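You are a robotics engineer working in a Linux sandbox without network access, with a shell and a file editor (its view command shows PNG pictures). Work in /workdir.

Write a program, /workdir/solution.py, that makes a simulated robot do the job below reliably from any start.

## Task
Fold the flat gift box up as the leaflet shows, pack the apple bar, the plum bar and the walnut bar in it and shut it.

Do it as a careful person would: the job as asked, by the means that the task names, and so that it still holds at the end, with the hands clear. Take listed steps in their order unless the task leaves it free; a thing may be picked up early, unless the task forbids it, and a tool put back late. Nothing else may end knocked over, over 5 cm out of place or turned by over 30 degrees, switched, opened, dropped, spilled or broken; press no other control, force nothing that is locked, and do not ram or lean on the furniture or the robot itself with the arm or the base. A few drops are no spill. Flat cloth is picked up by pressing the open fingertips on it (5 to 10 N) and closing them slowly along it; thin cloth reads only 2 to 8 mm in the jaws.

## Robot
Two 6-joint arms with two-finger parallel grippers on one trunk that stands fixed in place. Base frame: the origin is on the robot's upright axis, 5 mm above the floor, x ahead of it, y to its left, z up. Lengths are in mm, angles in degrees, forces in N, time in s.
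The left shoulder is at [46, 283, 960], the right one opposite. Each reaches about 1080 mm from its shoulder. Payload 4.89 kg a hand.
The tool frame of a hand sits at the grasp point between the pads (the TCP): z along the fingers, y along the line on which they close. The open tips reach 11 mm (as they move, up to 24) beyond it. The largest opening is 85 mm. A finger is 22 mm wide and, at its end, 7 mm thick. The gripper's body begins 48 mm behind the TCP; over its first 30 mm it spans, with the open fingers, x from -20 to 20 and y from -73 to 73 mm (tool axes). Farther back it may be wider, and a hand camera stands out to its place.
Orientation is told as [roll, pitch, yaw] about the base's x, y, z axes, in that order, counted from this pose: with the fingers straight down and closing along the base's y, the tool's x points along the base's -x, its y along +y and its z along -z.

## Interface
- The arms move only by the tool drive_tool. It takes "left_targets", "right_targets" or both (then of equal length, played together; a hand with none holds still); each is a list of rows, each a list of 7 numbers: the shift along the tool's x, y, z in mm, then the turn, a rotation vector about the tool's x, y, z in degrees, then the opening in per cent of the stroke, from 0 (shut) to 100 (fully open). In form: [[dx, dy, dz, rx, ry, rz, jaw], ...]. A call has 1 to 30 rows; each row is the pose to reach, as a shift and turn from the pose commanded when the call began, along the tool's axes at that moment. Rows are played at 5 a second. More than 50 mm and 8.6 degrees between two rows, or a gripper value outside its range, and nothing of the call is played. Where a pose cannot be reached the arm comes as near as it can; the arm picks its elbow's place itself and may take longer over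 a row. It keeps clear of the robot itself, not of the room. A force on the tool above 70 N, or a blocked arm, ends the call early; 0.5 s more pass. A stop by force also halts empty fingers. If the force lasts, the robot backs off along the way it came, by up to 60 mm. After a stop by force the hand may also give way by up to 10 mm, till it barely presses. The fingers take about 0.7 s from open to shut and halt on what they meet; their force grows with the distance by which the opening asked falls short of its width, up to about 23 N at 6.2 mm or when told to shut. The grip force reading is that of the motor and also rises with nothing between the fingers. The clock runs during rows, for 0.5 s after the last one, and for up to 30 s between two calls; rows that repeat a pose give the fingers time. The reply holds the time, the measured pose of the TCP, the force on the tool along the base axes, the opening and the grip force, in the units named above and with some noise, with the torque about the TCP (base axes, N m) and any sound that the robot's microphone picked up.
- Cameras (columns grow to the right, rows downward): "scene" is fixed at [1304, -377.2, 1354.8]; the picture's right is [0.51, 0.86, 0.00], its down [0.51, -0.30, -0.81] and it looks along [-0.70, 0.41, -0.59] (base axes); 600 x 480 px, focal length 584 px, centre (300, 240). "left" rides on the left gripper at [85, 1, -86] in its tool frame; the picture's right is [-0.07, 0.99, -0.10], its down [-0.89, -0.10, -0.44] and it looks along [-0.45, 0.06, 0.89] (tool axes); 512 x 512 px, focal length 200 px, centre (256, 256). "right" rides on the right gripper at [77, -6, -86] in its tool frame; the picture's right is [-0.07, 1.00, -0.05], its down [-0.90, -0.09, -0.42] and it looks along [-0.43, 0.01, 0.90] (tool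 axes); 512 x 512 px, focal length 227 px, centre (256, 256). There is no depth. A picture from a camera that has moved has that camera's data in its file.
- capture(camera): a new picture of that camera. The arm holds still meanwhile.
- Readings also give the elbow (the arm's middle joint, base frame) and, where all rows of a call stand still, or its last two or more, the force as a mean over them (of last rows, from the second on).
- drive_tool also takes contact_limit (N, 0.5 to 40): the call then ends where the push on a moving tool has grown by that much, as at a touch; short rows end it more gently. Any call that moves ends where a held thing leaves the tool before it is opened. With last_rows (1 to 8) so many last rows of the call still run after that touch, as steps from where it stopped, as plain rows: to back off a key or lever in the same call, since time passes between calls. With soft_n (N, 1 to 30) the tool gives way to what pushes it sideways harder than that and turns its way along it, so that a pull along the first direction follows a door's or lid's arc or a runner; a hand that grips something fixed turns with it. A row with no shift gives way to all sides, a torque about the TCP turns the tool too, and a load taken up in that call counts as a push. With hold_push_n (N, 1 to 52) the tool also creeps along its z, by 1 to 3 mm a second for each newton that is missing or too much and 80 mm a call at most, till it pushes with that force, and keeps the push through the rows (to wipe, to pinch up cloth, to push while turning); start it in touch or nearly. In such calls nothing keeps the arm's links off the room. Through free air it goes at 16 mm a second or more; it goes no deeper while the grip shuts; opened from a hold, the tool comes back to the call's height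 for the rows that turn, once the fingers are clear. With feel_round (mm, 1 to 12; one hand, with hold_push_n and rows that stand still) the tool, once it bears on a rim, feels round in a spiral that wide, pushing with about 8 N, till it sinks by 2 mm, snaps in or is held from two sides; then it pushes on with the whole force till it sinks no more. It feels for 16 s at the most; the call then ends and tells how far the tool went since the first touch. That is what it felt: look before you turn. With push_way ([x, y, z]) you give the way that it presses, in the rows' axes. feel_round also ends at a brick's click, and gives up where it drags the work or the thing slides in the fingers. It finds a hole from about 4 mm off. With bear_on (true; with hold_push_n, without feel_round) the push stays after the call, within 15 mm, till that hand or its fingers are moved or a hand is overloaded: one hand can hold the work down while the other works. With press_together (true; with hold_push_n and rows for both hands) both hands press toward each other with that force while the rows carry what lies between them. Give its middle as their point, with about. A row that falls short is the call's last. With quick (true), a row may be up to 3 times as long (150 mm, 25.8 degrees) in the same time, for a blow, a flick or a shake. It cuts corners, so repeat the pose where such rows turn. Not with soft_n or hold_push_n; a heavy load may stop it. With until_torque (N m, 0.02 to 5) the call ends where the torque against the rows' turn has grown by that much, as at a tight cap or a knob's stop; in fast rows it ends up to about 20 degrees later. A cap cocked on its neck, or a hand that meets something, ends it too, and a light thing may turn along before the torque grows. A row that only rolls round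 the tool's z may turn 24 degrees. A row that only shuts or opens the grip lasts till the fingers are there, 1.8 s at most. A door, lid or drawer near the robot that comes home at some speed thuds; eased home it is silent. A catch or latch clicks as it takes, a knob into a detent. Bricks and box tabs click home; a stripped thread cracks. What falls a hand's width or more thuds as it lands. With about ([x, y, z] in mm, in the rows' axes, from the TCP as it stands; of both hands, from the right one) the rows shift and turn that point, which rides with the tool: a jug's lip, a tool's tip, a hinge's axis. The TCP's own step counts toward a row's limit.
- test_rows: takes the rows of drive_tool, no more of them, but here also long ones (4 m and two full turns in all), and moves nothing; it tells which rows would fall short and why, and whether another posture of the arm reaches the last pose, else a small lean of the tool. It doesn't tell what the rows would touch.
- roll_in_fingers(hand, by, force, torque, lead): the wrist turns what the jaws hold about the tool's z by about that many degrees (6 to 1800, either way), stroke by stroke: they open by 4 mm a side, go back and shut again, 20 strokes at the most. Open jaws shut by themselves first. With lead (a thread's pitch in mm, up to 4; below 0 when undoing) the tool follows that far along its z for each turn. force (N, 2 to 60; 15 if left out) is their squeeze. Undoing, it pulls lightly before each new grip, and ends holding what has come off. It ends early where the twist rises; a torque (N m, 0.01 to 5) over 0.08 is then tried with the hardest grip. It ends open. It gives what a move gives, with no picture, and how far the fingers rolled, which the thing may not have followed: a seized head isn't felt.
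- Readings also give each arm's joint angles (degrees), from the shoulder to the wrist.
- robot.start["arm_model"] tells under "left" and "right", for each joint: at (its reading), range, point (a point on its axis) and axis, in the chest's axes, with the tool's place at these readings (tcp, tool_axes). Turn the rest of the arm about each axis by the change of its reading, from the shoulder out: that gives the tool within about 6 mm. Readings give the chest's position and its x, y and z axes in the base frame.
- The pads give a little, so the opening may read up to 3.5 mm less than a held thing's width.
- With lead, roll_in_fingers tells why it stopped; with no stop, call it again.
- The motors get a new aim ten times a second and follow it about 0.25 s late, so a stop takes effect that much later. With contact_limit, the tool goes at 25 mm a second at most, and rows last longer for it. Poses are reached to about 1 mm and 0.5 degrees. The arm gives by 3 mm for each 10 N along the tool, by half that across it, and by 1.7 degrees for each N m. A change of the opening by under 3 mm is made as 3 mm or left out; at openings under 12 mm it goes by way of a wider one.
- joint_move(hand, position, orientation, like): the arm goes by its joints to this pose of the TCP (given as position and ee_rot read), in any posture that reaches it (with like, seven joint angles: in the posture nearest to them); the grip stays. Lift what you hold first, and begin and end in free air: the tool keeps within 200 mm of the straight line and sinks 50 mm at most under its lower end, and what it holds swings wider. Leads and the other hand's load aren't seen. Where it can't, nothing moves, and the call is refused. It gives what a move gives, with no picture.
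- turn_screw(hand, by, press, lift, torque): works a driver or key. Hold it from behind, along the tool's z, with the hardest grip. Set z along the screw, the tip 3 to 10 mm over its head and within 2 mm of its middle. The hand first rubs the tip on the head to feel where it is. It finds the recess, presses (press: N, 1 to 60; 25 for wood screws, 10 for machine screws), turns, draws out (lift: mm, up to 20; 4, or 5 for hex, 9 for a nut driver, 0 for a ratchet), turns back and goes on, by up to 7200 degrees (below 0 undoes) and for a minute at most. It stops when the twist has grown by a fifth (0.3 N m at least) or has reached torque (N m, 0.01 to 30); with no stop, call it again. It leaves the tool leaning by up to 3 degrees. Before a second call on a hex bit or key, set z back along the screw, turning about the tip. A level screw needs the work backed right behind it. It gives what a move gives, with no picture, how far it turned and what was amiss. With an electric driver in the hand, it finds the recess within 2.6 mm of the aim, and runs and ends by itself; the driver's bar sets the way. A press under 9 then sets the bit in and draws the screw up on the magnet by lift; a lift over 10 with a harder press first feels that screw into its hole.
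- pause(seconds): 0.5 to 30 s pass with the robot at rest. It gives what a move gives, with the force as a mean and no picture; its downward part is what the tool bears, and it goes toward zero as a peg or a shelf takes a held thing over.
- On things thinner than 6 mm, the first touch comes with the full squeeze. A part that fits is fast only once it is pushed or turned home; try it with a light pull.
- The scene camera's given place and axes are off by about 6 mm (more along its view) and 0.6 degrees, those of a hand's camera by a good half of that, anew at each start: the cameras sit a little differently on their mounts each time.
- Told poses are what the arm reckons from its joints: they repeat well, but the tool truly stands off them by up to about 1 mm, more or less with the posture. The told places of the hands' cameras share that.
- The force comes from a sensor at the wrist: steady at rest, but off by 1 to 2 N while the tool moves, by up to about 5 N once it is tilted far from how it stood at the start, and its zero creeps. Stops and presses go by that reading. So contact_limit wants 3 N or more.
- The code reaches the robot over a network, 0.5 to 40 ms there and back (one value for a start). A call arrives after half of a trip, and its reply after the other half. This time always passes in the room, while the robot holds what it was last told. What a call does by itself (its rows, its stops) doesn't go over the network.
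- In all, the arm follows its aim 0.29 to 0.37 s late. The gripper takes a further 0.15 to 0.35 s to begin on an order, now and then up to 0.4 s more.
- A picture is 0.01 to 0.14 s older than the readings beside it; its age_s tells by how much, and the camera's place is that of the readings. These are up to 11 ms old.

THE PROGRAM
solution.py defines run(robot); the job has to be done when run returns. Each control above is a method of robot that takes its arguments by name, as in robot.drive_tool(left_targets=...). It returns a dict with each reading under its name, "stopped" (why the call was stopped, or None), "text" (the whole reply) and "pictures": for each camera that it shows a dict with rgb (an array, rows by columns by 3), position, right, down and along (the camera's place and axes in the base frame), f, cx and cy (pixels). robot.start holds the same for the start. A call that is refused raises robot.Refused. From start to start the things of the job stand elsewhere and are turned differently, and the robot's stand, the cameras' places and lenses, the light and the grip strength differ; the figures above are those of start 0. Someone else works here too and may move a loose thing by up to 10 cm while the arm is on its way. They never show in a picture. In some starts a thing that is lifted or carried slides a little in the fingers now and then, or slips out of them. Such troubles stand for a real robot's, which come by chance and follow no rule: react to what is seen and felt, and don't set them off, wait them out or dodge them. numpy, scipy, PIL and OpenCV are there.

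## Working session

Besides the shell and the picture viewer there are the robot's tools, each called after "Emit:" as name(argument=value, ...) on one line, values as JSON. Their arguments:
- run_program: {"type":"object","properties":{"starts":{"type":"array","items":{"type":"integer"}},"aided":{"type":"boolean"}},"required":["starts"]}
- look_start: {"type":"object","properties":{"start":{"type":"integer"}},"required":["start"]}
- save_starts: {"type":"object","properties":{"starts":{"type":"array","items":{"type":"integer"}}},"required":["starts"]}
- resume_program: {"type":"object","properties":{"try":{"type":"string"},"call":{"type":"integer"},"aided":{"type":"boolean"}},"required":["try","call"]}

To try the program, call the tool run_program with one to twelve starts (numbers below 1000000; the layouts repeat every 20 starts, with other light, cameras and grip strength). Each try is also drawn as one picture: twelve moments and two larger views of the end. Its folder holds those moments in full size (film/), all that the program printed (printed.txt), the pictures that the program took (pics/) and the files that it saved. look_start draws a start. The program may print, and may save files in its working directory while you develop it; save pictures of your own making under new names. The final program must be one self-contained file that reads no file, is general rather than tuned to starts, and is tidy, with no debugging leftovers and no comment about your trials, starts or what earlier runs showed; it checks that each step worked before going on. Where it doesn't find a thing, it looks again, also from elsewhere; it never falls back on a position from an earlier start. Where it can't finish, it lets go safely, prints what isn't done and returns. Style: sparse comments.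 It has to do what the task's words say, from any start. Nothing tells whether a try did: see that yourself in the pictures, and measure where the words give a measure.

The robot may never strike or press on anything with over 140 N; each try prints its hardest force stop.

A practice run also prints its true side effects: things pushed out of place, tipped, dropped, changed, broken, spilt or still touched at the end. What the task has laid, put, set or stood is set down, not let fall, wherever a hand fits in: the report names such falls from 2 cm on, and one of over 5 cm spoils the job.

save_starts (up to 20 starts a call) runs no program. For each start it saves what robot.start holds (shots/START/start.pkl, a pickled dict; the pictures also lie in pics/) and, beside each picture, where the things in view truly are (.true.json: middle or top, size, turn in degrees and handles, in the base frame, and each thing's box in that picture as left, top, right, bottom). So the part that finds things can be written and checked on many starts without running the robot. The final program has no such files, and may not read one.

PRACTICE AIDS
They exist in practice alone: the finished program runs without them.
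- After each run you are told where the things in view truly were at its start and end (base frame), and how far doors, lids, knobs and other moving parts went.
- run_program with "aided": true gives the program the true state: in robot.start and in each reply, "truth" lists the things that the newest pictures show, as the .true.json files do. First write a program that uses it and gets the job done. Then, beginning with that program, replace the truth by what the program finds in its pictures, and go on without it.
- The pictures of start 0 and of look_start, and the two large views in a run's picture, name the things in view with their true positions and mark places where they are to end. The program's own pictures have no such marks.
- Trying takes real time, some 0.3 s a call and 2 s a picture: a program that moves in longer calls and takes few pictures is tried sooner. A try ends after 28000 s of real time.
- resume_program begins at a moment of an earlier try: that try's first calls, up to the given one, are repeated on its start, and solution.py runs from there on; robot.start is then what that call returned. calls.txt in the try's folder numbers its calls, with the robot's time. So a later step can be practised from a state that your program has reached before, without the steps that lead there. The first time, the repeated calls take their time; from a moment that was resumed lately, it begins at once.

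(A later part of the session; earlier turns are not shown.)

```bash
cd /workdir/dev; cat h_job.py; cat z_dbg.py
```

```text
# ---------------------------------------------------------------- the job

FINGER_ROOM = 19.0
Grasp = namedtuple("Grasp", "hand point camera tilt put_camera")


def square(half, step):
    return np.mgrid[-half:half + 1:step, -half:half + 1:step, 0:1].reshape(3, -1).T


class Job(Bench):
    def __init__(self, robot):
        super().__init__(robot)
        self.lead = self.aid = self.carrier = self.unloaded = None
        self.packed, self.bar_width = {}, BAR_WIDTH

    def steps(self):
        return [("finding the box", self.survey),
                ("folding the sides", self.fold_sides),
                ("folding the ears", self.fold_ears),
                ("locking the front wall", self.fold_front),
                *[(f"packing the {name} bar", lambda name=name: self.pack(name)) for name in BAR_HUES],
                ("folding the lid's wings and flap", self.fold_lid),
                ("raising the back wall", self.raise_back),
                ("shutting the lid", self.shut)]

    def hold(self, hand, u, v, gap=45.0, force=36.0):
        """Pin the card to the table with two fingertips."""
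        self.travel(self.other(hand), self.other(hand).watching(v))
        for _ in range(4):
            self.travel(hand, hand.holding(u, v, 75, gap), 70)
            if self.track("left", "right") > 10:
                continue
            self.go(hand, *[hand.holding(u, v, w, gap) for w in (40, 20, CARD + 3)])
            self.unloaded = self.arms.force(hand.name)
            if self.arms.press(hand.name, -UP, force, 22) > force / 2 and self.track("left", "right") < 12:
                return
            self.let_go(hand)
        raise Failed("the card would not stay under the holding hand")

    def let_go(self, hand):
        aim = self.arms.aim[hand.name]
        self.arms.go(hand.name, *[moved(aim, UP * up)._replace(gap=aim.gap + 8) for up in (10, 20, 30, 84)])

    def butt(self, hand, crease, force):
        """Press the fingertips against a flat panel's edge, right at the table. Gives the force read before."""
        arms, name, inward = self.arms, hand.name, -self.box.axes @ crease.frame.axes[:, 0]
        arms.press(self.other(hand).name, -UP, min(2.1 * force, 60), 9, self.unloaded)
        self.travel(hand, crease.beside(40), 70)
        self.go(hand, crease.beside(12), crease.beside(2))
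        free = arms.force(name)
        self.go(hand, crease.beside(-2), step=1.5)
        over_table = (arms.force(name) - free)[2] > 1.2
        level = self.box.local(arms.tip(name))[2] - 0.2 if over_table else 0.3
        if arms.drive({name: [self.box.place(crease.finger(crease.length + out, level)) for out in (4, 4, -0.4 * force)]}, 3):
            arms.press(name, inward, force, 6, free)
        return free

    def pry(self, hand, panel, crease, force, angle):
        """Lift a flat panel by friction on its edge, so far that it stays off the table."""
        arms, name = self.arms, hand.name
        for effort in (1, 1.15, 1.3, 1, 1.3):
            free, lifted = self.butt(hand, crease, force * effort), False
            if not arms.reply["stopped"]:
                slack = (self.box.local(arms.aim[name].pos) - crease.finger(crease.length, 0).pos) @ crease.frame.axes
                arc = [crease.prying(a, slack, force * effort) for a in sweep(4, angle, 4)]
                self.go(hand, *arc, *arc[-1:] * 5, step=10)
                lifted = np.linalg.norm(free - arms.force(name)) > 2.5
            self.go(hand, crease.finger(crease.length + 12, crease.length))
            self.folds[panel] = 0.45 * angle * lifted
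            self.track()
            if lifted:
                return
        raise Failed("a panel would not lift off the table")

    def stands(self, panel):
        """Whether the newest pictures show that a panel has left its flat place."""
        return self.eyes.shows(self.views, self.box, self.folds, panel, {panel: 0}) < 0.5

    def fold_up(self, hand, panel, crease, peak, dwell):
        """Bend a panel well past the angle at which it is to rest."""
        for _ in range(3):
            self.pry(hand, panel, crease, 27, 50)
            self.go(hand, crease.beside(12), crease.beside(2), *map(crease.scooping, sweep(15, 55, 8)),
                    *map(crease.holding, sweep(66, peak, 8)), step=12)
            self.arms.wait(dwell)
            self.go(hand, *map(crease.holding, sweep(peak, peak / 2, 18)), crease.beside(75))
            self.folds[panel] = 0.56 * peak
            self.look(hand.name)
            if self.stands(panel):
                return
        raise Failed("a panel would not stand")

    def watch(self):
        for hand in self.hands:
            self.travel(hand, hand.watching())
        self.track()

    def place_blank(self):
        """Slide the blank to where both hands can work on it."""
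        for tries_left in (3, 2, 1, 0):
            place, self.lead = self.best_place(tray_pairs, square(200, 20), [0], rectangle(-100, 100, -120, 130))
            self.aid = self.other(self.lead)
            if place is self.box or not tries_left:
                return
            self.hold(self.aid, 25, 40, force=12)
            self.arms.shift(self.aid.name, place.origin - self.box.origin, step=8)
            self.box = Frame(place.origin, self.box.yaw)
            self.let_go(self.aid)
            self.watch()

    def fold_sides(self):
        self.place_blank()
        for hand in (self.lead, self.aid):
            self.hold(self.other(hand), 25, 0)
            v = min((0, -15, 15, -30, 30, -45, 45), key=lambda v: self.crowding([self.box.place(hand.side(v).beside())]))
            self.fold_up(hand, ("side", hand.s), hand.side(v), 160, 6)
            self.let_go(self.other(hand))

    def bend_ears(self, hand):
        self.hold(self.other(hand), 25, 0)
        for end, peak in ((1, 163), (-1, 156)):
            self.travel(hand, hand.at_ear(end, -42), 72)
            self.go(hand, *[hand.at_ear(end, a) for a in sweep(-25, peak, 14)], step=15)
            self.arms.wait(3)
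            self.go(hand, *[hand.at_ear(end, a) for a in sweep(peak, peak / 2, 25)], hand.at_ear(end, peak / 2, 75))
            self.folds["ear", hand.s, end] = 90
        self.go(hand, *[hand.side().finger(30, up, 12) for up in (75, 34)])
        self.go(hand, *[hand.side().finger(out, 34, 12) for out in (10, 0, 0, 0, 20)], hand.side().beside(75), step=20)
        self.let_go(self.other(hand))

    def fold_ears(self):
        undone = self.aid, self.lead
        for _ in range(3):
            for hand in undone:
                self.bend_ears(hand)
            self.watch()
            undone = [hand for hand in self.hands if not all(self.stands(("ear", hand.s, end)) for end in (1, -1))]
            if not undone:
                return
        raise Failed("an ear would not stay bent")

    def bend_front(self):
        """Raise the front wall, and bend the inner wall over its top."""
        hand = self.lead
        u = min((0, 15, -15, 30, -30), key=lambda u: self.crowding(
            map(self.box.place, [hand.inner(u).beside(), hand.at_front(124, 4, u=24 + u)])))
        self.pry(hand, "inner", hand.inner(u), 19, 62)
        for _ in range(3):
            self.travel(hand, hand.at_front(124, 30, u=24 + u), 50)
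            path = [(124, 4)] + [(91 * cos(a) + 13, 91 * sin(a) - 15) for a in sweep(12, 66, 8)]
            self.go(hand, *[hand.at_front(*p, u=24 + u) for p in path], step=14)
            self.go(hand, *[hand.at_front(84 * cos(a) + 13, 84 * sin(a) - 6) for a in sweep(72, 106, 8)], step=7)
            self.go(hand, *[hand.at_front(*p) for p in ((-19, 70), (-26, 64), (-29, 56), (-28, 49), (-26, 44))], step=3)
            self.arms.wait(3)
            self.go(hand, *[hand.at_front(*p) for p in ((-28, 56), (-20, 72), (0, 84), (25, 92), (60, 100))])
            self.folds.update(front=48, inner=64)
            self.track()
            if self.eyes.shows(self.views, self.box, self.folds, "inner", {"front": 0, "inner": 25}) < 0.5:
                return
        raise Failed("the front wall would not stand")

    def clamp_front(self):
        """Push the front wall upright with one finger, and fold the inner wall down against it with the other."""
        arms, hand = self.arms, self.lead
        for _ in range(3):
            self.go(hand, *[hand.at_front(out, up, 70, 42) for out, up in ((85, 80), (65, 55), (47, 33))])
            self.go(hand, *[hand.at_front(44 * cos(a) + 1, 44 * sin(a) + 1, 70, 42) for a in sweep(48, 90, 10)])
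            self.go(hand, hand.at_front(1, 45, 42, 42), step=0.7)
            self.go(hand, hand.at_front(1, 34, 40, 36), hand.at_front(1, 27, 32, 27), step=1.5)
            if arms.measured(hand.name).gap < 38:
                arms.heard = ""
                self.go(hand, *[hand.at_front(1, *p) for p in ((24, 21, 17), (21, 14, 8), (19, 8, 0))], step=2)
                return
            arms.grip(hand.name, 70)
            self.go(hand, hand.at_front(25, 95, 70, 42), hand.at_front(85, 95, 70, 42))
            self.track()
        raise Failed("the inner wall would not fold down")

    def fold_front(self):
        """One hand clamps the doubled wall; the other presses its tabs into the base."""
        arms, hand, aid = self.arms, self.lead, self.aid
        self.hold(aid, 35, 36, gap=20)
        self.bend_front()
        self.clamp_front()
        self.let_go(aid)
        self.go(aid, *[aid.holding(58, -EAR_V, w, 0) for w in (85, 70, 60)], step=15)
        free = arms.force(aid.name)
        for force, clamp in ((8, 8), (20, 8), (32, 8), (45, 8), (60, 8), (60, 0)):
            if arms.heard.count("click") < 2:
                if clamp != arms.aim[hand.name].gap:
                    arms.grip(hand.name, clamp)
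                arms.press(aid.name, -UP, force, 10, free)
        arms.grip(hand.name, 30)
        arms.press(aid.name, -UP, 45, 6, free)
        arms.wait(2)
        arms.shift(aid.name, UP * 50)
        arms.shift(hand.name, UP * 60)
        if "click" not in arms.heard:
            raise Failed("the tabs did not click home")
        self.folds.update(dict.fromkeys([("side", 1), ("side", -1), "front", "top", "inner"], 90))
        self.watch()

    def grasp_pose(self, frame, grasp, camera, up, gap):
        way = grasp.camera @ camera
        point = X * grasp.point * way + UP * (5 + up + 11 * abs(sin(grasp.tilt)))
        return frame.pose(point, lean(camera, grasp.tilt), camera, gap)

    def plan_grasp(self, name, slot):
        def cost(grasp):
            taking = [self.grasp_pose(self.bars[name].frame, grasp, grasp.camera, up, 50) for up in (0, 70)]
            putting = [self.grasp_pose(slot, grasp, grasp.put_camera, 0, 40)]
            pos, rot = stacked(taking + putting)
            rolls = posture(grasp.hand.name, pos, rot).roll
            return (self.strain(grasp.hand.name, pos, rot) + self.crowding(taking[:1], but=name)
                    + grasp.tilt ** 2 + grasp.point ** 2 + np.ptp(rolls) / 4)

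        options = product(self.hands, (0, -12, 12), (X, -X), (0, -12, 12, -24, 24), (X, -X))
        return min((Grasp(*option) for option in options), key=cost)

    def hover(self, name, slot):
        """Bring an open hand over a bar and measure it from there."""
        for attempt, height in enumerate((85, 85, 130, 65, 105, 85)):
            if name not in self.bars:
                self.look()
                if not any(self.spot_bar(name, views) for views in self.look_around()):
                    break
            grasp, thought = self.plan_grasp(name, slot), self.bars.pop(name).frame
            self.park(self.other(grasp.hand).name)
            self.fly(grasp.hand.name, self.grasp_pose(thought, grasp, grasp.camera, height, 75))
            bar = self.spot_bar(name, self.look(grasp.hand.name), thought.origin, 210)
            if bar and (bar.whole or attempt > 2):
                off, turned = np.linalg.norm(bar.frame.origin - thought.origin), wrap(bar.frame.yaw - thought.yaw, 180)
                if off < 14 and abs(turned) < 12:
                    return grasp, Frame(bar.frame.origin, thought.yaw + turned)
        raise Failed(f"the {name} bar is not to be seen")

    def take(self, grasp, frame, width):
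        arms, name = self.arms, grasp.hand.name
        arms.go(name, *[self.grasp_pose(frame, grasp, grasp.camera, up, width + 14) for up in (80, 70, 50, 22)])
        if arms.drive({name: [self.grasp_pose(frame, grasp, grasp.camera, 0, width + 14)]}, step=5, contact_limit=6):
            arms.grip(name, 0)
            if arms.measured(name).gap > 10:
                return True
        arms.grip(name, width + 14)
        arms.shift(name, UP * 80)
        return False

    def carry(self, grasp, slot):
        arms, name = self.arms, grasp.hand.name
        width = arms.measured(name).gap
        above, low, down = (self.grasp_pose(slot, grasp, grasp.put_camera, CARD + up, 0) for up in (65, 9, -0.5))
        self.carrier = name
        if arms.drive({name: self.route(name, above, 72) + [low]}, step=30, carrying=True):
            arms.drive({name: [down]}, step=3, carrying=True, contact_limit=4)
        self.release()
        return width + 1

    def release(self):
        """Set down what is still in the hand."""
        arms, name = self.arms, self.carrier
        height = arms.tip(name)[2] - self.box.origin[2] - CARD
        if arms.measured(name).gap > 10:
            if height > 12:
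                arms.drive({name: [moved(arms.aim[name], -UP * height)]}, step=4, carrying=True, contact_limit=4)
            arms.grip(name, arms.measured(name).gap + 7)
        self.carrier = None
        arms.shift(name, UP * 85)

    def slot(self, index):
        """Where the middle of a bar is to end, and where it is set down with room for the fingers."""
        width = self.bar_width
        final = (index - 1) * width + FINGER_ROOM * ((index == 2) - 0.5)
        return final, (-24, final + FINGER_ROOM, final)[index]

    def pack(self, name):
        index = len(self.packed)
        for _ in range(5):
            grasp, frame = self.hover(name, self.box.sub((0, self.slot(index)[1], 0)))
            hand = grasp.hand
            if self.take(grasp, frame, min(self.bars.pop(name).width, 38)):
                self.bar_width = max(self.carry(grasp, self.box.sub((0, self.slot(index)[1], 0))), 31)
                final, dropped = self.slot(index)
                self.arms.grip(hand.name, 75)
                bar = self.spot_bar(name, self.look(hand.name), self.box.origin + UP * CARD, 300)
                if bar and np.linalg.norm(self.box.local(bar.frame.origin)[:2] - (0, dropped)) < 16:
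                    self.packed[name] = self.bars.pop(name)
                    if dropped > final:
                        self.nudge(hand, grasp.put_camera, dropped + self.bar_width / 2, final + self.bar_width / 2)
                    return
        raise Failed(f"the {name} bar did not get into the box")

    def nudge(self, hand, camera, start, end):
        """Slide a bar toward the front wall, by its rear edge."""
        path = (start + 7, 80), (start + 7, 50), (start + 7, 8), (end, 8), (end + 5, 8), (end + 5, 90)
        self.go(hand, *[BOX.pose((0, v + 13, w), -UP, camera) for v, w in path], step=12)
        self.track(hand.name, "scene")

    def drag(self, place):
        """Slide the tray to a place by its front wall."""
        hand = self.easiest(lambda h: self.way_to(place, h.at(24, -EAR_V, 26, 0, 11)))
        self.park(self.other(hand).name)
        self.travel(hand, hand.at(24, -EAR_V, 80, 34, 11))
        self.track(hand.name, "scene")
        self.go(hand, *[hand.at(24, -EAR_V, w, 34, 11) for w in (70, 45, 26)])
        self.arms.grip(hand.name, 0)
        self.arms.go(hand.name, *self.way_to(place, hand.at(24, -EAR_V, 25, 0, 11)), step=12)
        self.box = place
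        self.arms.grip(hand.name, 30)
        self.arms.shift(hand.name, UP * 60)

    def fold_lid(self):
        place, self.lead = self.best_place(lid_pairs, square(250, 25), range(-45, 46, 15), rectangle(-85, 85, -100, 240))
        lead, aid = self.lead, self.other(self.lead)
        self.aid = aid
        if place is not self.box:
            self.drag(place)
        self.hold(lead, 25, 200)
        self.fold_up(aid, ("wing", aid.s), aid.wing(), 118, 1)
        self.let_go(lead)
        self.hold(aid, 25, 200)
        self.fold_up(lead, ("wing", lead.s), lead.wing(), 118, 1)
        self.fold_up(lead, "flap", lead.flap(), 140, 3)
        self.let_go(aid)

    def raise_back(self):
        """Break the back wall's crease by lifting the lid's flap, then push the lid upright from behind."""
        arms, hand, aid = self.arms, self.lead, self.aid
        self.travel(aid, aid.on_rim(80))
        self.travel(hand, hand.round_flap(0, 75, 50, 5))
        self.track("left", "right")
        self.go(aid, aid.on_rim(58))
        arms.press(aid.name, -UP, 18, 14)
        self.go(hand, hand.round_flap(0, 55, 50, 5), hand.round_flap(0, 18, 50, 5), *[hand.round_flap(0, 18, 0)] * 4)
        self.go(hand, *[hand.round_flap(a, 18, 0) for a in sweep(0, 55, 5)])
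        arms.wait(3)
        self.go(hand, *[hand.round_flap(a, 18, 0) for a in sweep(55, 24, 8)])
        arms.grip(hand.name, 30)
        self.go(hand, hand.round_flap(24, 80, 30))
        self.travel(hand, moved(hand.behind_lid(9), Y * 12), 170)
        self.go(hand, *[hand.behind_lid(a) for a in sweep(9, 90, 5)])
        self.go(hand, *[hand.over_wing(80 - 22 * t, 30 + 75 * t, t) for t in np.linspace(0, 1, 5)])
        self.folds.update(back=89, lid=32)

    def tuck_wings(self):
        arms, aid = self.arms, self.aid
        arms.shift(aid.name, UP * 20)
        beside = aid.over_wing(68, 105)
        self.go(aid, *aid.off_rim())
        self.travel(aid, moved(beside, aid.out * 55))
        self.track("left", "right")
        self.go(aid, beside, aid.over_wing(58, 105))
        self.go_both(lambda hand: [hand.over_wing(58, u) for u in sweep(105, 72, 5)])
        self.go_both(lambda hand: [hand.over_wing(a, 72) for a in sweep(58, 38, 3)])
        self.go_both(lambda hand: [hand.over_wing(a, 72) for a in sweep(38, 18, 3)])
        self.go_both(lambda hand: [hand.over_wing(18, u) for u in (80, 92)])
        self.folds.update({"back": 90, "lid": 72, ("wing", 1): 90, ("wing", -1): 90})

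    def tuck_flap(self):
        hand, aid = self.lead, self.aid
        self.arms.shift(aid.name, UP * 45)
        self.travel(aid, moved(aid.over_flap(18, 25), UP * 45), 0)
        self.track()
        self.go(aid, aid.over_flap(18, 25), step=15)
        self.travel(hand, hand.behind_back(25, 30), 115)
        self.go(hand, hand.behind_back(0, 30), step=8)
        self.go(aid, aid.over_flap(18, -6), step=5)
        self.go(aid, *[aid.over_flap(a, -6) for a in sweep(18, 11, 1.5)])
        self.go(aid, aid.over_flap(11, 22), step=8)
        self.go(aid, *[aid.over_flap(a, 22) for a in sweep(11, -0.5, 1.5)])
        self.arms.wait(4)
        self.go(hand, hand.behind_back(20, 30), hand.behind_back(20, 90))
        self.folds = dict.fromkeys(PANELS.keys() - {"base"}, 90)

    def shut(self):
        self.tuck_wings()
        self.tuck_flap()
        self.travel(self.aid, self.aid.watching())
        self.arms.wait(3)
        self.watch()
        if self.eyes.shows(self.views, self.box, self.folds, "lid", {"lid": 82}) > 0.5:
            raise Failed("the lid stands ajar")

    def lift_off(self, name):
        arms = self.arms
        if self.carrier == name:
            self.release()
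        arms.grip(name, max(arms.aim[name].gap, 20))
        arms.shift(name, UP * max(0, HIGH - 120 - arms.aim[name].pos[2]))

    def stand_clear(self):
        for move, name in product((self.lift_off, self.park), PARKS):
            try:
                move(name)
            except (Failed, self.arms.robot.Refused) as trouble:
                print(f"Could not take the {name} hand clear: {trouble}.")


def run(robot):
    job = Job(robot)
    steps = job.steps()
    for done, (_, step) in enumerate(steps):
        try:
            step()
        except (Failed, robot.Refused) as trouble:
            print(f"Stopped: {trouble}. Not done: {', '.join(what for what, _ in steps[done:])}.")
            break
    job.stand_clear()
# ---- dev only
import pickle, sys
SHORT = {'right side':'RS','left side':'LS','right front ear':'RFE','left front ear':'LFE','right back ear':'RBE','left back ear':'LBE','front wall':'FW','wall top':'WT','inner wall':'IW','back wall':'BW','lid':'LID','lid flap':'FLAP','right lid wing':'RW','left lid wing':'LW'}
def f1(v): return '('+','.join(f'{x:.1f}' for x in v)+')'
def log(*a):
    with open('log.txt','a') as f: print(*a, file=f)
def true_box(T):
    T = {t['name'].replace('flat gift box','').strip(): t for t in T}
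    ref = {'right side':(81.5,0),'left side':(-81.5,0),'front wall':(0,-86.6),'back wall':(0,86.6)}
    A = [(0,0)]+[ref[n] for n in ref if n in T]; Bp = [T['']['centre'][:2]]+[T[n]['pivot'][:2] for n in ref if n in T]
    ys = [T['']['yaw']]
    A, Bp = np.array(A,float), np.array(Bp,float)
    a, b = A-A.mean(0), Bp-Bp.mean(0)
    yaw = T['']['yaw']
    if len(A) > 2: yaw += wrap(np.degrees(np.arctan2((a[:,0]*b[:,1]-a[:,1]*b[:,0]).sum(), (a*b).sum()))-yaw)*.6
    o = Bp.mean(0)-turn(UP,yaw)[:2,:2]@A.mean(0)
    z = (T['']['centre'][2]+sum(T['']['foot_top_z']))/3-1.5
    return Frame((*o,z), yaw)
class Spy:
    def __init__(s, robot, n=0):
        s.r, s.start, s.Refused, s.n = robot, robot.start, robot.Refused, n
        s.job = None; s.seen = {}; s.truth = robot.start.get('truth')
    def __getattr__(s, name):
        def call(**kw):
            r = getattr(s.r, name)(**kw); s.n += 1
            fr = sys._getframe(1)
            while fr.f_back and (type(fr.f_locals.get('self')).__name__ != 'Job' or fr.f_code.co_name in ('go','fly','travel','go_both','look','<listcomp>')) and fr.f_code.co_name not in ('run','main'): fr = fr.f_back
            line = f"{s.n} {fr.f_code.co_name}"
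            B = s.job.box if s.job and s.job.box else Frame((0,0,0),0)
            if name == 'capture': line += ' cap '+kw['camera']
            if name == 'test_rows':
                log(line, r['text'][:200]); return r
            if 'left_position' in r and name != 'capture':
                line += f" {r['time_s']:.0f}s"
                for h in ('left','right'):
                    if h+'_targets' in kw or name != 'drive_tool':
                        R = Rotation.from_euler('xyz', r[h+'_ee_rot'], degrees=True).as_matrix() @ np.diag([-1.,1,-1])
                        g = r[h+'_finger_gap']
                        line += f" {h[0]}{f1(B.local(vec(*r[h+'_position'])+R[:,2]*tip_reach(g)))} F{f1(vec(*r[h+'_wrist_force'])@B.axes)}" + (f" g{g:.0f}" if g > 1 else '')
            if r.get('truth'):
                s.truth = r['truth']; line += ' |'
                for t in r['truth']:
                    n = t['name'].replace('flat gift box','').strip()
                    if n in ('', 'leaflet') or n.endswith(' bar'):
                        c = B.local(t['centre']); k = 'LEAF' if n == 'leaflet' else n[:1] or 'B'
                        v = vec(*c, wrap(t['yaw']-B.yaw), t['tilt']); txt = f"{k}({c[0]:.0f},{c[1]:.0f},{c[2]:.0f},{v[3]:.0f}d"+(f",tilt{t['tilt']}" if t['tilt'] else '')+')'
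                        if n: v = vec(*t['centre'], t['yaw'], t['tilt']); s.seen.setdefault(k, v)
                    elif 'now' in t: k = SHORT[n]; v = vec(t['now']); txt = f"{k}={t['now']:.0f}"
                    else: continue
                    if np.abs(v-s.seen.get(k, 0)).max() > (.9 if len(v) == 1 else 1.3): s.seen[k] = v; line += ' '+txt
            extra = [l[:160] for l in r['text'].split('\n') if not l.startswith(('left_','right_','time_s','chest','left joints','right joints'))] if name != 'capture' else []
            log(line, *extra)
            return r
        return call

def spy_on(cls, name, fmt):
    f = getattr(cls, name)
    def g(self, *a, **k):
        r = f(self, *a, **k); log('  ', name, fmt(self, r, *a)); return r
    setattr(cls, name, g)
def box_err(j):
    T = j.arms.robot.truth
    if not T or not any(t['name']=='flat gift box' for t in T): return ''
    t = true_box(T); return 'err'+f1([*j.box.local(t.origin), wrap(t.yaw-j.box.yaw)]).replace('.',"'")
def bar_err(j, r, name):
    if not r: return name+' None'
    t = [t for t in j.arms.robot.truth or [] if t['name']==name+' bar']
    return f"{name} {r.length:.0f}x{r.width:.0f} "+(f1([*r.frame.local(t[0]['centre'])[:2], wrap(t[0]['yaw']-r.frame.yaw,180)]) if t else '')
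spy_on(Eyes, 'agreement', lambda s, r, *a: f'{r:.2f}')
spy_on(Eyes, 'shows', lambda s, r, *a: f'{r:.2f}')
spy_on(Bench, 'track', lambda s, r, *a: f'{r:.1f} '+box_err(s))
spy_on(Bench, 'survey', lambda s, r, *a: box_err(s)+str({k: v.round(1).tolist() for k, v in s.eyes.errors.items()}))
spy_on(Bench, 'spot_bar', lambda s, r, n, *a: bar_err(s, r, n))
spy_on(Bench, 'best_place', lambda s, r, *a: f"{f1(r[0].origin-s.box.origin)} {r[0].yaw-s.box.yaw:.0f} {r[1].name}")
def dump(j):
    F = lambda f: f and (f.origin.tolist(), f.yaw); L = lambda d: {k: v.tolist() for k, v in d.items()}
    return dict(box=F(j.box), leaflet=F(j.leaflet), folds=j.folds, bars={k: (F(b.frame), b.length, b.width, b.whole) for k, b in j.bars.items()}, packed=list(j.packed), width=j.bar_width,
                errors=L(j.eyes.errors), card=L(j.eyes.card), table=L(j.eyes.table), lead=j.lead and j.lead.name, aim={h: (a.pos.tolist(), a.rot.tolist(), float(a.gap)) for h, a in j.arms.aim.items()})
def restore(j, d):
    A = lambda d: {k: np.array(v) for k, v in d.items()}
    j.box, j.leaflet, j.folds, j.packed, j.bar_width = Frame(*d['box']), Frame(*d['leaflet']), d['folds'], dict.fromkeys(d['packed']), d['width']
    j.bars = {k: Bar(Frame(*b[0]), *b[1:]) for k, b in d['bars'].items()}
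    j.eyes.errors, j.eyes.card, j.eyes.table = A(d['errors']), A(d['card']), A(d['table'])
    j.hands = [Hand(n, j.box) for n in PARKS]; j.lead = j.hands[d['lead'] == 'right']; j.aid = j.other(j.lead)
    j.arms.aim = {h: Pose(np.array(a[0]), np.array(a[1]), a[2]) for h, a in d['aim'].items()}
    j.table = j.eyes.find_table(j.look(), j.box)
RESUME, LAST = None, 99
def run(robot):
    spy = Spy(robot, RESUME[1] if RESUME else 0)
    if RESUME: robot.start.setdefault('pictures', {})
    job = spy.job = Job(spy)
    if RESUME: restore(job, RESUME[2])
    try:
        for k, (what, step) in enumerate(job.steps()):
            if (RESUME and k < RESUME[0]) or k > LAST: continue
            log('STEP', k, spy.n, what)
            with open('states.txt', 'a') as f: print(repr((k, spy.n, dump(job))), file=f)
            step()
        log('DONE')
    except (Failed, robot.Refused) as e: log('FAILED', e); print('FAILED', e)
    job.stand_clear(); job.look('scene', 'right')
    log('END', ' '.join(f'{k}={v[0]:.0f}' for k, v in spy.seen.items() if len(v) == 1))
```

```bash
cd /workdir/dev; cat c_vision.py d_reach.py; cat sm st lg prys.py sub.py exp.sh
```

```text
# ---------------------------------------------------------------- vision

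WARM, GREEN, LIGHT = range(3)
BAR_LENGTH, BAR_WIDTH, BAR_HEIGHT = 101.0, 34.5, 17.0
BAR_HUES = {"apple": (32, 95), "plum": (-135, -70), "walnut": (-18, 22)}
Bar = namedtuple("Bar", "frame length width whole")


def is_card(warm, green, *_):
    return (np.abs(warm) < 0.16) & (np.abs(green) < 0.12)


def is_table(warm, green, light, table):
    return (np.abs(warm / table[WARM] - 1.05) < 0.25) & (np.abs(green - table[GREEN]) < 0.1) & (light < table[LIGHT] + 0.25)


def is_paper(warm, green, light, table):
    return (np.abs(warm / table[WARM] - 0.5) < 0.3) & (np.abs(green) < 0.13) & (light > table[LIGHT] / 3)


def is_pale(warm, green, light, table):
    return (warm < table[WARM] / 3) & (light > table[LIGHT] + 0.3)


class View:
    """A picture as warmth, greenness and lightness, with the camera that took it."""

    def __init__(self, camera, picture, error):
        self.camera = camera
        red, green, blue = np.moveaxis(np.log(cv2.GaussianBlur(np.float32(picture["rgb"]), (0, 0), 0.7) + 8), 2, 0)
        self.tones = np.dstack([red - blue, green - (red + blue) / 2, (red + green + blue) / 3])
        self.focal, self.middle = picture["f"], vec(picture["cx"], picture["cy"])
        self.told = vec(*picture["position"]), np.column_stack([picture[k] for k in ("right", "down", "along")])
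        self.correct(error)

    def correct(self, error):
        eye, axes = self.told
        self.eye = eye + axes @ error[:3]
        self.axes = axes @ Rotation.from_rotvec(error[3:], degrees=True).as_matrix()

    def project(self, points):
        p = (points - self.eye) @ self.axes
        return np.where(p[..., 2:] > 20, self.middle + self.focal * p[..., :2] / np.maximum(p[..., 2:], 20), -1e4)

    def rays(self, pixels):
        return (pixels - self.middle) / self.focal @ self.axes[:, :2].T + self.axes[:, 2]

    def sample(self, pixels):
        """Tones at these pixels; NaN outside the picture."""
        grid = np.float32(pixels - 0.5).reshape(len(pixels), -1, 2)
        tones = cv2.remap(self.tones, grid, None, cv2.INTER_LINEAR, borderValue=(np.nan,) * 3)
        return tones.reshape(*pixels.shape[:-1], 3)

    def at(self, points):
        return self.sample(self.project(points))


class Grid:
    """A level square of cells, rows along x and columns along y."""

    def __init__(self, middle, half, step):
        self.corner, self.step = vec(*middle) - (half, half, 0), step
        self.points = self.corner + np.moveaxis(np.mgrid[0:2 * half + 0.1:step, 0:2 * half + 0.1:step, 0:1], 0, -1)[:, :, 0]

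    def cells(self, points):
        return np.clip(np.rint((points - self.corner)[..., :2] / self.step), 0, len(self.points) - 1).astype(np.int32)

    def read(self, image, points):
        cells = self.cells(points)
        return image[cells[..., 0], cells[..., 1]]

    def cover(self, polygons):
        mask = np.zeros(self.points.shape[:2], np.uint8)
        for polygon in polygons:
            cv2.fillConvexPoly(mask, cv2.convexHull(self.cells(polygon)[:, ::-1].copy()), 1)
        return mask > 0

    def depth(self, mask):
        """Distance from the mask's border, positive inside."""
        inside, outside = (cv2.distanceTransform(np.uint8(m), cv2.DIST_L2, 5) for m in (mask, ~mask))
        return np.clip(inside - outside, -250, 250) * self.step

    def match(self, image, half, stencil, yaws):
        """The frame at which stencil(grid, frame) gathers the most of the image, and how much."""
        patch, best = Grid((0, 0, 0), half, self.step), (None, -np.inf)
        for yaw in yaws:
            scores = cv2.filter2D(np.float32(image), -1, np.float32(stencil(patch, Frame((0, 0, 0), yaw))),
                                  borderType=cv2.BORDER_CONSTANT)
            if scores.max() > best[1]:
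                best = Frame(self.points.reshape(-1, 3)[scores.argmax()], yaw), scores.max()
        return best


def rectangle(x0, x1, y0, y1, z=0.0):
    return np.array([(x0, y0, z), (x1, y0, z), (x1, y1, z), (x0, y1, z)])


def contrast(inside, outside):
    return inside / inside.sum() - outside / outside.sum()


def blend(layers):
    """Mean of the layers where they are known, else zero."""
    layers = np.array(layers, float)
    return np.nansum(layers, 0) / np.maximum(np.isfinite(layers).sum(0), 1)


def outline_marks(view, box, slabs, reach):
    """Points on the box's silhouette, their outward normals in the picture, and where the picture has the edge."""
    points, ahead = [], []
    for slab in slabs.values():
        flat, ways = along_outline(slab.outline, 7)
        for w in (0, CARD) if slab.sure else ():
            points.append(on_slab(slab, flat, w))
            ahead.append(on_slab(slab, flat + ways, w))
    points, ahead = np.vstack(points), np.vstack(ahead)
    pixels = view.project(box.world(points))
    normals = (view.project(box.world(ahead)) - pixels)[:, ::-1] * (1, -1)
    normals /= np.linalg.norm(normals, axis=1, keepdims=True) + 1e-9
    probes = pixels[:, None] + normals[:, None] * vec(-6, -3, -0.15, 0.15, 3, 6)[:, None]
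    card = strikes(slabs, box.local(view.eye), view.rays(probes) @ box.axes)
    sense = card[:, :3].sum(1) - card[:, 3:].sum(1)
    keep = np.abs(sense) == 3
    points, pixels, normals = points[keep], pixels[keep], (normals * sense[:, None] / 3)[keep]
    if not keep.any():
        return points, normals, pixels

    steps = np.arange(-40, 40.1, 0.5)
    tones = view.sample(pixels[:, None] + normals[:, None] * steps[:, None])
    kernel = np.float32([[0, 0, 1, 1, 1, 1, 0.6] + [0] * 8]) / 4.6
    inner, outer = cv2.filter2D(tones, -1, kernel), cv2.filter2D(tones, -1, kernel[:, ::-1].copy())
    bright = np.nanpercentile(np.r_[inner[:, len(steps) // 2, LIGHT], 0], 80)
    lit = (inner[..., LIGHT] > bright - 0.6) & (outer[..., LIGHT] > bright - 0.7)
    span = np.maximum(reach * view.focal / np.linalg.norm(box.world(points) - view.eye, axis=1), 2.5)[:, None]
    drop = np.where(lit & (np.abs(steps) <= span), (inner - outer)[..., WARM], 0)
    peak = (drop * (1 - 0.25 * np.abs(steps) / span)).argmax(1)
    height = drop[np.arange(len(drop)), peak, None]
    weight = np.maximum(drop - 0.6 * height, 0) * (np.abs(steps - steps[peak, None]) < 3) + 1e-12
    offset = np.where(height[:, 0] > 0.14, weight @ steps / weight.sum(1), np.nan)
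    seen = lit[:, len(steps) // 2]
    return points[seen], normals[seen], (pixels + normals * offset[:, None])[seen]


def misses(view, box, marks):
    points, normals, edges = marks
    return ((view.project(box.world(points)) - edges) * normals).sum(1)


class Eyes:
    def __init__(self, robot):
        self.robot = robot
        self.errors = {camera: np.zeros(6) for camera in ("scene", "left", "right")}
        self.card, self.table = {}, {}

    def view(self, camera, picture=None):
        picture = picture or self.robot.capture(camera=camera)["pictures"][camera]
        return View(camera, picture, self.errors[camera])

    def search(self, views, slabs, near, half, swing):
        """The box's rough place near a frame on the table, from its outline against the cooler table."""
        grid, layers = Grid(near.origin, half, 5), []
        for view in views:
            tones = view.at(grid.points)
            warm = np.where(tones[..., LIGHT] > np.percentile(view.tones[..., LIGHT], 75) - 0.6, tones[..., WARM], np.nan)
            warm -= np.nanpercentile(np.r_[warm.ravel(), 0], 15)
            layers.append(np.interp(warm, [0, 0.35, 0.65, 0.9], [-1, 1, 1, -1]))

        def stencil(patch, frame):
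            inside = patch.cover(frame.world(on_slab(s, s.outline)) for s in slabs.values())
            return contrast(inside, ~inside & (patch.depth(inside) > -22))

        return grid.match(blend(layers), 380, stencil, near.yaw + np.arange(-swing, swing, 3))[0]

    def fit(self, views, box, slabs, reaches, height_doubt=0.01, calibrate=False):
        """Lay the box's silhouette on the pictures' edges; if asked, also find how the cameras sit."""
        cameras = sorted({v.camera for v in views}) if calibrate else []
        doubts = np.concatenate([(30, 30, height_doubt, 10)] + [
            vec(3, 3, 4, 0.35, 0.35, 0.35) * (2 if c == "scene" else 1) for c in cameras])
        state = np.concatenate([np.zeros(4)] + [self.errors[c] for c in cameras])

        def apply(x):
            self.errors.update(zip(cameras, x[4:].reshape(-1, 6).copy()))
            for view in views:
                view.correct(self.errors[view.camera])
            return Frame(box.origin + x[:3], box.yaw + x[3])

        def residuals(x, marks, scale):
            frame = apply(x)
            miss = np.nan_to_num(np.concatenate([misses(v, frame, m) for v, m in zip(views, marks)]))
            return np.r_[np.sign(miss) * np.sqrt(np.log1p((miss / scale) ** 2)), x / doubts]

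        for reach in reaches:
            frame = apply(state)
            marks = [outline_marks(v, frame, slabs, reach) for v in views]
            state = least_squares(residuals, state, x_scale=doubts, args=(marks, max(1, reach / 4)), max_nfev=15).x
        return apply(state)

    def agreement(self, views, box, slabs):
        """The share of the silhouette that the pictures bear out, in the direction where it is least."""
        shares = np.zeros((2, 2))
        for view in views:
            marks = outline_marks(view, box, slabs, 4)
            miss = np.nan_to_num(misses(view, box, marks), nan=99)
            pixels = view.project(box.world(marks[0]))
            for share, way in zip(shares, (X, Y)):
                slope = np.abs(((view.project(box.world(marks[0] + way)) - pixels) * marks[1]).sum(1))
                share += slope @ (np.abs(miss) < 2), slope.sum()
        return (shares[:, 0] / (shares[:, 1] + 2)).min()

    def learn_tones(self, views, box):
        """Note the tones of the flat card and of the table in each camera: colours are judged against them."""
        grid = Grid(box.origin, 400, 5)
        depth = grid.depth(grid.cover(box.world(on_slab(s, s.outline)) for s in folded({}).values()))
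        for camera in {v.camera for v in views}:
            card, table = (np.vstack([v.at(grid.points[where]) for v in views if v.camera == camera])
                           for where in (depth > 8, (depth < -10) & (depth > -45)))
            card, table = (tones[np.isfinite(tones[:, WARM])] for tones in (card, table))
            if len(card) > 400:
                card = np.median(card[card[:, WARM] > np.percentile(card[:, WARM], 80) - 0.1], 0)
                table = table[(table[:, LIGHT] > card[LIGHT] - 0.75) & (table[:, WARM] < card[WARM] - 0.2)]
                if len(table) > 100:
                    self.card[camera], self.table[camera] = card, np.median(table, 0) - card

    def share(self, views, points, test):
        """In what share of the views that see each point its tones, less the card's, pass the test."""
        votes = [np.full(points.shape[:-1], np.nan)]
        for view in views:
            if view.camera in self.card:
                tones = np.moveaxis(view.at(points) - self.card[view.camera], -1, 0)
                votes.append(np.where(tones[LIGHT] > -0.8, test(*tones, self.table[view.camera]), np.nan))
        return blend(votes)

    def shows(self, views, box, folds, name, otherwise):
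        """How much of a panel is seen where it would be with other crease angles."""
        slabs, seen, card = folded(folds), 3, 0
        points = face_points(folded({**folds, **otherwise})[name])
        for view in views:
            eye = box.local(view.eye)
            apart = ~strikes(slabs, eye, points - eye)
            seen += self.share([view], box.world(points), lambda *_: True) @ apart
            card += self.share([view], box.world(points), is_card) @ apart
        return card / seen

    def find_table(self, views, box):
        """A function that tells how far points lie inside the table's edge."""
        grid = Grid(box.origin, 700, 5)
        bare = grid.depth(self.share(views, grid.points, is_table) > 0.6) > 8
        _, parts = cv2.connectedComponents(np.uint8(bare), connectivity=4)
        near = parts[grid.cover([box.world(rectangle(-170, 170, -220, 370))]) & bare]
        cells = np.isin(parts, np.flatnonzero(np.bincount(near) > 30))
        inside = grid.depth(grid.cover([np.vstack([grid.points[cells], box.origin])])) + 20
        return lambda points: grid.read(inside, points)

    def find_leaflet(self, views, box):
        """The middle of the leaflet's foot, y toward its back; None if there is none."""
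        grid = Grid(box.origin, 700, 5)
        paper = self.share(views, grid.points, is_paper)

        def stencil(patch, frame):
            def strip(half, y0, y1):
                return patch.cover([frame.world(rectangle(-half, half, y0, y1))])

            foot = strip(LEAFLET_HALF, 3, 20)
            return (2 * contrast(foot, strip(LEAFLET_HALF, -25, -3))
                    + contrast(foot & ~strip(LEAFLET_HALF - 50, 0, 25), strip(LEAFLET_HALF + 50, 3, 20) & ~foot))

        leaflet, score = grid.match(paper - self.share(views, grid.points, is_table), 270, stencil, range(0, 360, 2))
        return leaflet if score > 2.5 else None

    def bar_maps(self, views, name, box, slabs, grid):
        """Where the views show a bar's colour, where a label or glare, and where the table or the box."""
        def tinted(warm, green, light, table):
            tint = warm - table[WARM] / 2 + 1j * (green + 0.02)
            return (np.abs(tint) > 0.13) & (np.digitize(np.angle(tint, deg=True), BAR_HUES[name]) == 1)

        def shadow(view, slab):
            rays = box.world(on_slab(slab, slab.outline)) - view.eye
            return view.eye + rays * (grid.corner[2] - view.eye[2]) / rays[:, 2:]

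        coloured, pale, ground, seen = maps = np.zeros((4, *grid.points.shape[:2]))
        for view in views:
            on_box = grid.depth(grid.cover(shadow(view, slab) for slab in slabs.values())) > -7
            card = self.share([view], grid.points, lambda warm, green, *_: (warm < 0.2) & (np.abs(green) < 0.12)) * on_box
            coloured += self.share([view], grid.points, tinted) * (1 - card)
            pale += self.share([view], grid.points, is_pale)
            ground += np.maximum(self.share([view], grid.points, is_table), card)
            seen += self.share([view], grid.points, lambda *_: True)
        return maps[:3] / np.maximum(seen, 1)

    def find_bar(self, views, name, box, slabs, middle, half, allowed):
        """The bar of this name within so many mm of a point on the table, or None."""
        def stencil(patch, frame):
            along, across, _ = np.moveaxis(np.abs(frame.local(patch.points)), -1, 0)
            ends = (along > 28) & (along < BAR_LENGTH / 2 - 2) & (across < BAR_WIDTH / 2 - 2)
            label = (along < 20) & (across < 9)
            return contrast(ends, (along < 75) & (across < 42) & ((along > 62) | (across > 28))) - label / label.sum() / 2

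        grid = Grid(middle + UP * BAR_HEIGHT, half, 3)
        coloured, _, ground = self.bar_maps(views, name, box, slabs, grid)
        frame, score = grid.match(coloured * allowed(grid.points) - ground / 2, 90, stencil, range(0, 180, 6))
        if score < 0.7:
            return None
        grid = Grid(frame.origin, 80, 1)
        coloured, pale, _ = self.bar_maps(views, name, box, slabs, grid)
        mask = (coloured + pale > 0.45) & allowed(grid.points) & grid.cover([frame.world(rectangle(-66, 66, -27, 27))])
        count, parts = cv2.connectedComponents(cv2.morphologyEx(np.uint8(mask), cv2.MORPH_OPEN, np.ones((5, 5), np.uint8)))
        mask = np.isin(parts, [i for i in range(1, count) if coloured[parts == i].sum() > 100])
        if not mask.any():
            return None
        centre, sides, yaw = cv2.minAreaRect(np.float32(grid.points[mask][:, :2]))
        if abs(max(sides) - BAR_LENGTH) > 16 or abs(min(sides) - BAR_WIDTH) > 10:
            return Bar(Frame((*frame.origin[:2], middle[2]), frame.yaw), BAR_LENGTH, BAR_WIDTH, False)
        return Bar(Frame((*centre, middle[2]), yaw + 90 * (sides[0] < sides[1])), max(sides), min(sides), True)


# ---------------------------------------------------------------- reach

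BASES = {"left": vec(60, 420, 960), "right": vec(60, -420, 960)}
UPPER_ARM, FOREARM, WRIST_SIDE, WRIST_LINK, TOOL_LENGTH = 425.0, 392.0, 134.0, 100.0, 242.0
HAND_BALLS = np.array([(0, 0, 8, 15), (0, 20, -30, 22), (0, -20, -30, 22), (0, 45, -62, 24), (0, -45, -62, 24),
                       (0, 0, -95, 42), (-20, 0, -130, 42), (0, 0, -170, 45), (0, 0, -215, 45), (78, 0, -100, 26)], float)
LEAFLET_HALF, LEAFLET_SLOPE = 210.0, vec(0, 153, 265)
Posture = namedtuple("Posture", "spare roll balls radii")


def posture(hand, pos, rot):
    """Reach to spare (mm), wrist roll and covering balls of an arm at any array of tool poses."""
    def dot(a, b):
        return (a * b).sum(-1)

    side, base = (1 if hand == "left" else -1), BASES[hand]
    fingers = rot[..., 2]
    centre = pos - TOOL_LENGTH * fingers - base
    radius = np.maximum(np.hypot(centre[..., 0], centre[..., 1]), WRIST_SIDE)
    pan = np.arctan2(centre[..., 1], centre[..., 0]) + side * np.arcsin(WRIST_SIDE / radius)
    ahead = np.stack([np.cos(pan), np.sin(pan), 0 * pan], -1)
    left = np.cross(UP, ahead)
    link = np.cross(fingers, left)
    link /= np.linalg.norm(link, axis=-1, keepdims=True)
    knee = centre - WRIST_LINK * link
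    out, up = dot(knee, ahead), knee[..., 2]
    span = np.hypot(out, up)
    rise = np.arctan2(up, out) + np.arccos(np.clip(
        (UPPER_ARM ** 2 + span ** 2 - FOREARM ** 2) / (2 * UPPER_ARM * span), -1, 1))
    elbow = UPPER_ARM * (ahead * np.cos(rise)[..., None] + UP * np.sin(rise)[..., None])
    wrist, inward = knee + side * 127 * left, -side * 138 * left
    links = [(inward, inward + elbow, 56, 9), (inward + elbow, elbow, 60, 4), (elbow, wrist, 42, 10),
             (wrist + side * 20 * left, knee, 43, 4), (knee, centre, 43, 3), (centre, centre - 20 * fingers, 43, 2)]
    balls = [base + a + t * (b - a) for a, b, _, count in links for t in np.linspace(0, 1, count)]
    balls += [pos + rot @ ball[:3] for ball in HAND_BALLS]
    radii = np.r_[[r for _, _, r, count in links for _ in range(count)], HAND_BALLS[:, 3]]
    roll = np.degrees(np.arctan2(dot(rot[..., 1], link), -dot(rot[..., 0], link)))
    trunk = base[0] + np.minimum(knee[..., 0], centre[..., 0]) - 130
    spare = np.minimum.reduce([UPPER_ARM + FOREARM - span, out - np.interp(up, [20, 130], [148, 95]), trunk,
                               4 * (175 - np.abs(roll))])
    return Posture(spare, roll, np.stack(balls, -2), radii)


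def leaflet_gap(leaflet, points):
    if leaflet is None:
        return np.full(points.shape[:-1], np.inf)
    p = leaflet.local(points)
    height = np.clip(p @ LEAFLET_SLOPE / (LEAFLET_SLOPE @ LEAFLET_SLOPE), 0, 1)
    nearest = np.clip(p[..., :1], -LEAFLET_HALF, LEAFLET_HALF) * X + height[..., None] * LEAFLET_SLOPE
    return np.linalg.norm(p - nearest, axis=-1)


def arms_gap(one, other):
    radii = one.radii + 14 * (np.arange(len(one.radii))[::-1] >= len(HAND_BALLS))
    return np.min([(np.linalg.norm(one.balls - other.balls[..., [i], :], axis=-1) - radii).min(-1) - radius
                   for i, radius in enumerate(radii)], 0)


def lack(value, wanted):
    return np.maximum(wanted - value, 0) ** 2


def stacked(poses):
    return np.array([p.pos for p in poses]), np.array([p.rot for p in poses])


def bar_gap(bar, points):
    beyond = np.abs(bar.frame.local(points)) - (bar.length / 2, bar.width / 2, BAR_HEIGHT)
    return np.linalg.norm(np.maximum(beyond, 0), axis=-1) + np.minimum(beyond.max(-1), 0)


def finger_points(pose):
    """Points on the outside of the fingertips and knuckles."""
    levels = [(11, 0, 0), (11, 13, 6), (18, 31, 43)]
    points = [(x * half, y * (pose.gap / 2 + out), tip_reach(pose.gap) - up)
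              for half, out, up in levels for x in (-1, 0, 1) for y in (-1, 1)]
    return pose.pos + np.array(points) @ pose.rot.T


#!/bin/bash
# sm [run number]: one summary per start
cd /workdir; date +%T; n=${1:-$(ls runs | tail -1 | cut -c1-3)}
for d in runs/${n}_*; do echo "${d#runs/} $(grep -h STEP $d/log.txt | tail -1 | cut -c1-10) $(grep -h 'FAILED\|^END\|DONE' $d/log.txt | tr '\n' ' ') short:$(grep -c 'out of reach' $d/log.txt)"; done
#!/bin/bash
# st RUNDIR STEP [lines] : the log of a step
cd /workdir; sed -n "/^STEP $2 /,\$p" runs/$1/log.txt | grep -v ' cap [a-z]* |*$\|lift_off\| park ' | head -${3:-40} | sed 's/; the commanded pose is now the measured one//; s/\.[0-9]\([,)]\)/\1/g; s/stops so far[^N]*N//' | cut -c1-${4:-190}
#!/bin/bash
# lg [first line] [run-dir suffix]
cd /workdir; date +%T; d=$(ls -d runs/*$2 | tail -1); echo $d; tail -n +${1:-1} $d/log.txt | grep -v '^[0-9]* \(hold\|let_go\) ' | sed 's/; the commanded pose is now the measured one//; s/\.[0-9]\([,)]\)/\1/g;' | cut -c1-200
import re,sys,glob
for d in sorted(sum([glob.glob(f'/workdir/runs/{a}*') for a in sys.argv[1:]],[])):
    L=[l for l in open(d+'/log.txt') if re.match(r'\d+ (pry|butt) ',l)]; out=[]; prev=None
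    for l in L:
        m=re.search(r' ([lr])\(([^)]*)\) F\(([^)]*)\)',l); p=eval(m[2]); F=eval(m[3])
        if prev and prev[0][2]<4 and 15<p[2]<48:
            q,G=prev; k='S' if abs(q[1])<60 else 'I' if q[1]<0 else 'W' if q[1]<300 else 'F'
            h=max(abs(G[0]),abs(G[1])); ok=sum(x*x for x in F)>6
            out.append(f"{k}{m[1]}{h:.0f}/{G[2]:.0f}"+('+' if ok else 'X'))
        prev=p,F
    print(d[14:],' '.join(out))
def sub(f,a,b):
    f='/workdir/dev/'+f; s=open(f).read(); assert s.count(a)==1,(f,a,s.count(a)); open(f,'w').write(s.replace(a,b))
def span(f,a,b,new):
    f='/workdir/dev/'+f; s=open(f).read(); i=s.index(a); j=s.index(b,i+1) if b else len(s); open(f,'w').write(s[:i]+new+s[j:])
#!/bin/bash
# exp.sh RUNDIR STEP < body : body of def test(job), run on the restored state with the true box pose
cd /workdir/dev; ./mk.sh dbg $1 $2 >/dev/null
cat >> ../solution.py <<'X'
def run(robot):
    spy = Spy(robot, 0); robot.start.setdefault('pictures', {}); job = spy.job = Job(spy)
    aim = dict(job.arms.aim); restore(job, RESUME[2]); job.arms.aim = aim; job.arms.wait(0.5)
    t = true_box(spy.truth); job.box = Frame((*t.origin[:2], job.box.origin[2]), t.yaw)
    np.set_printoptions(suppress=True, precision=1)
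    ang = lambda n: [t['now'] for t in spy.truth if SHORT.get(t['name'][14:]) == n][0]
    try: test(job, job.arms, ang)
    except Failed as e: print('FAILED', e)
def test(job, A, ang):
X
cat >> ../solution.py
```

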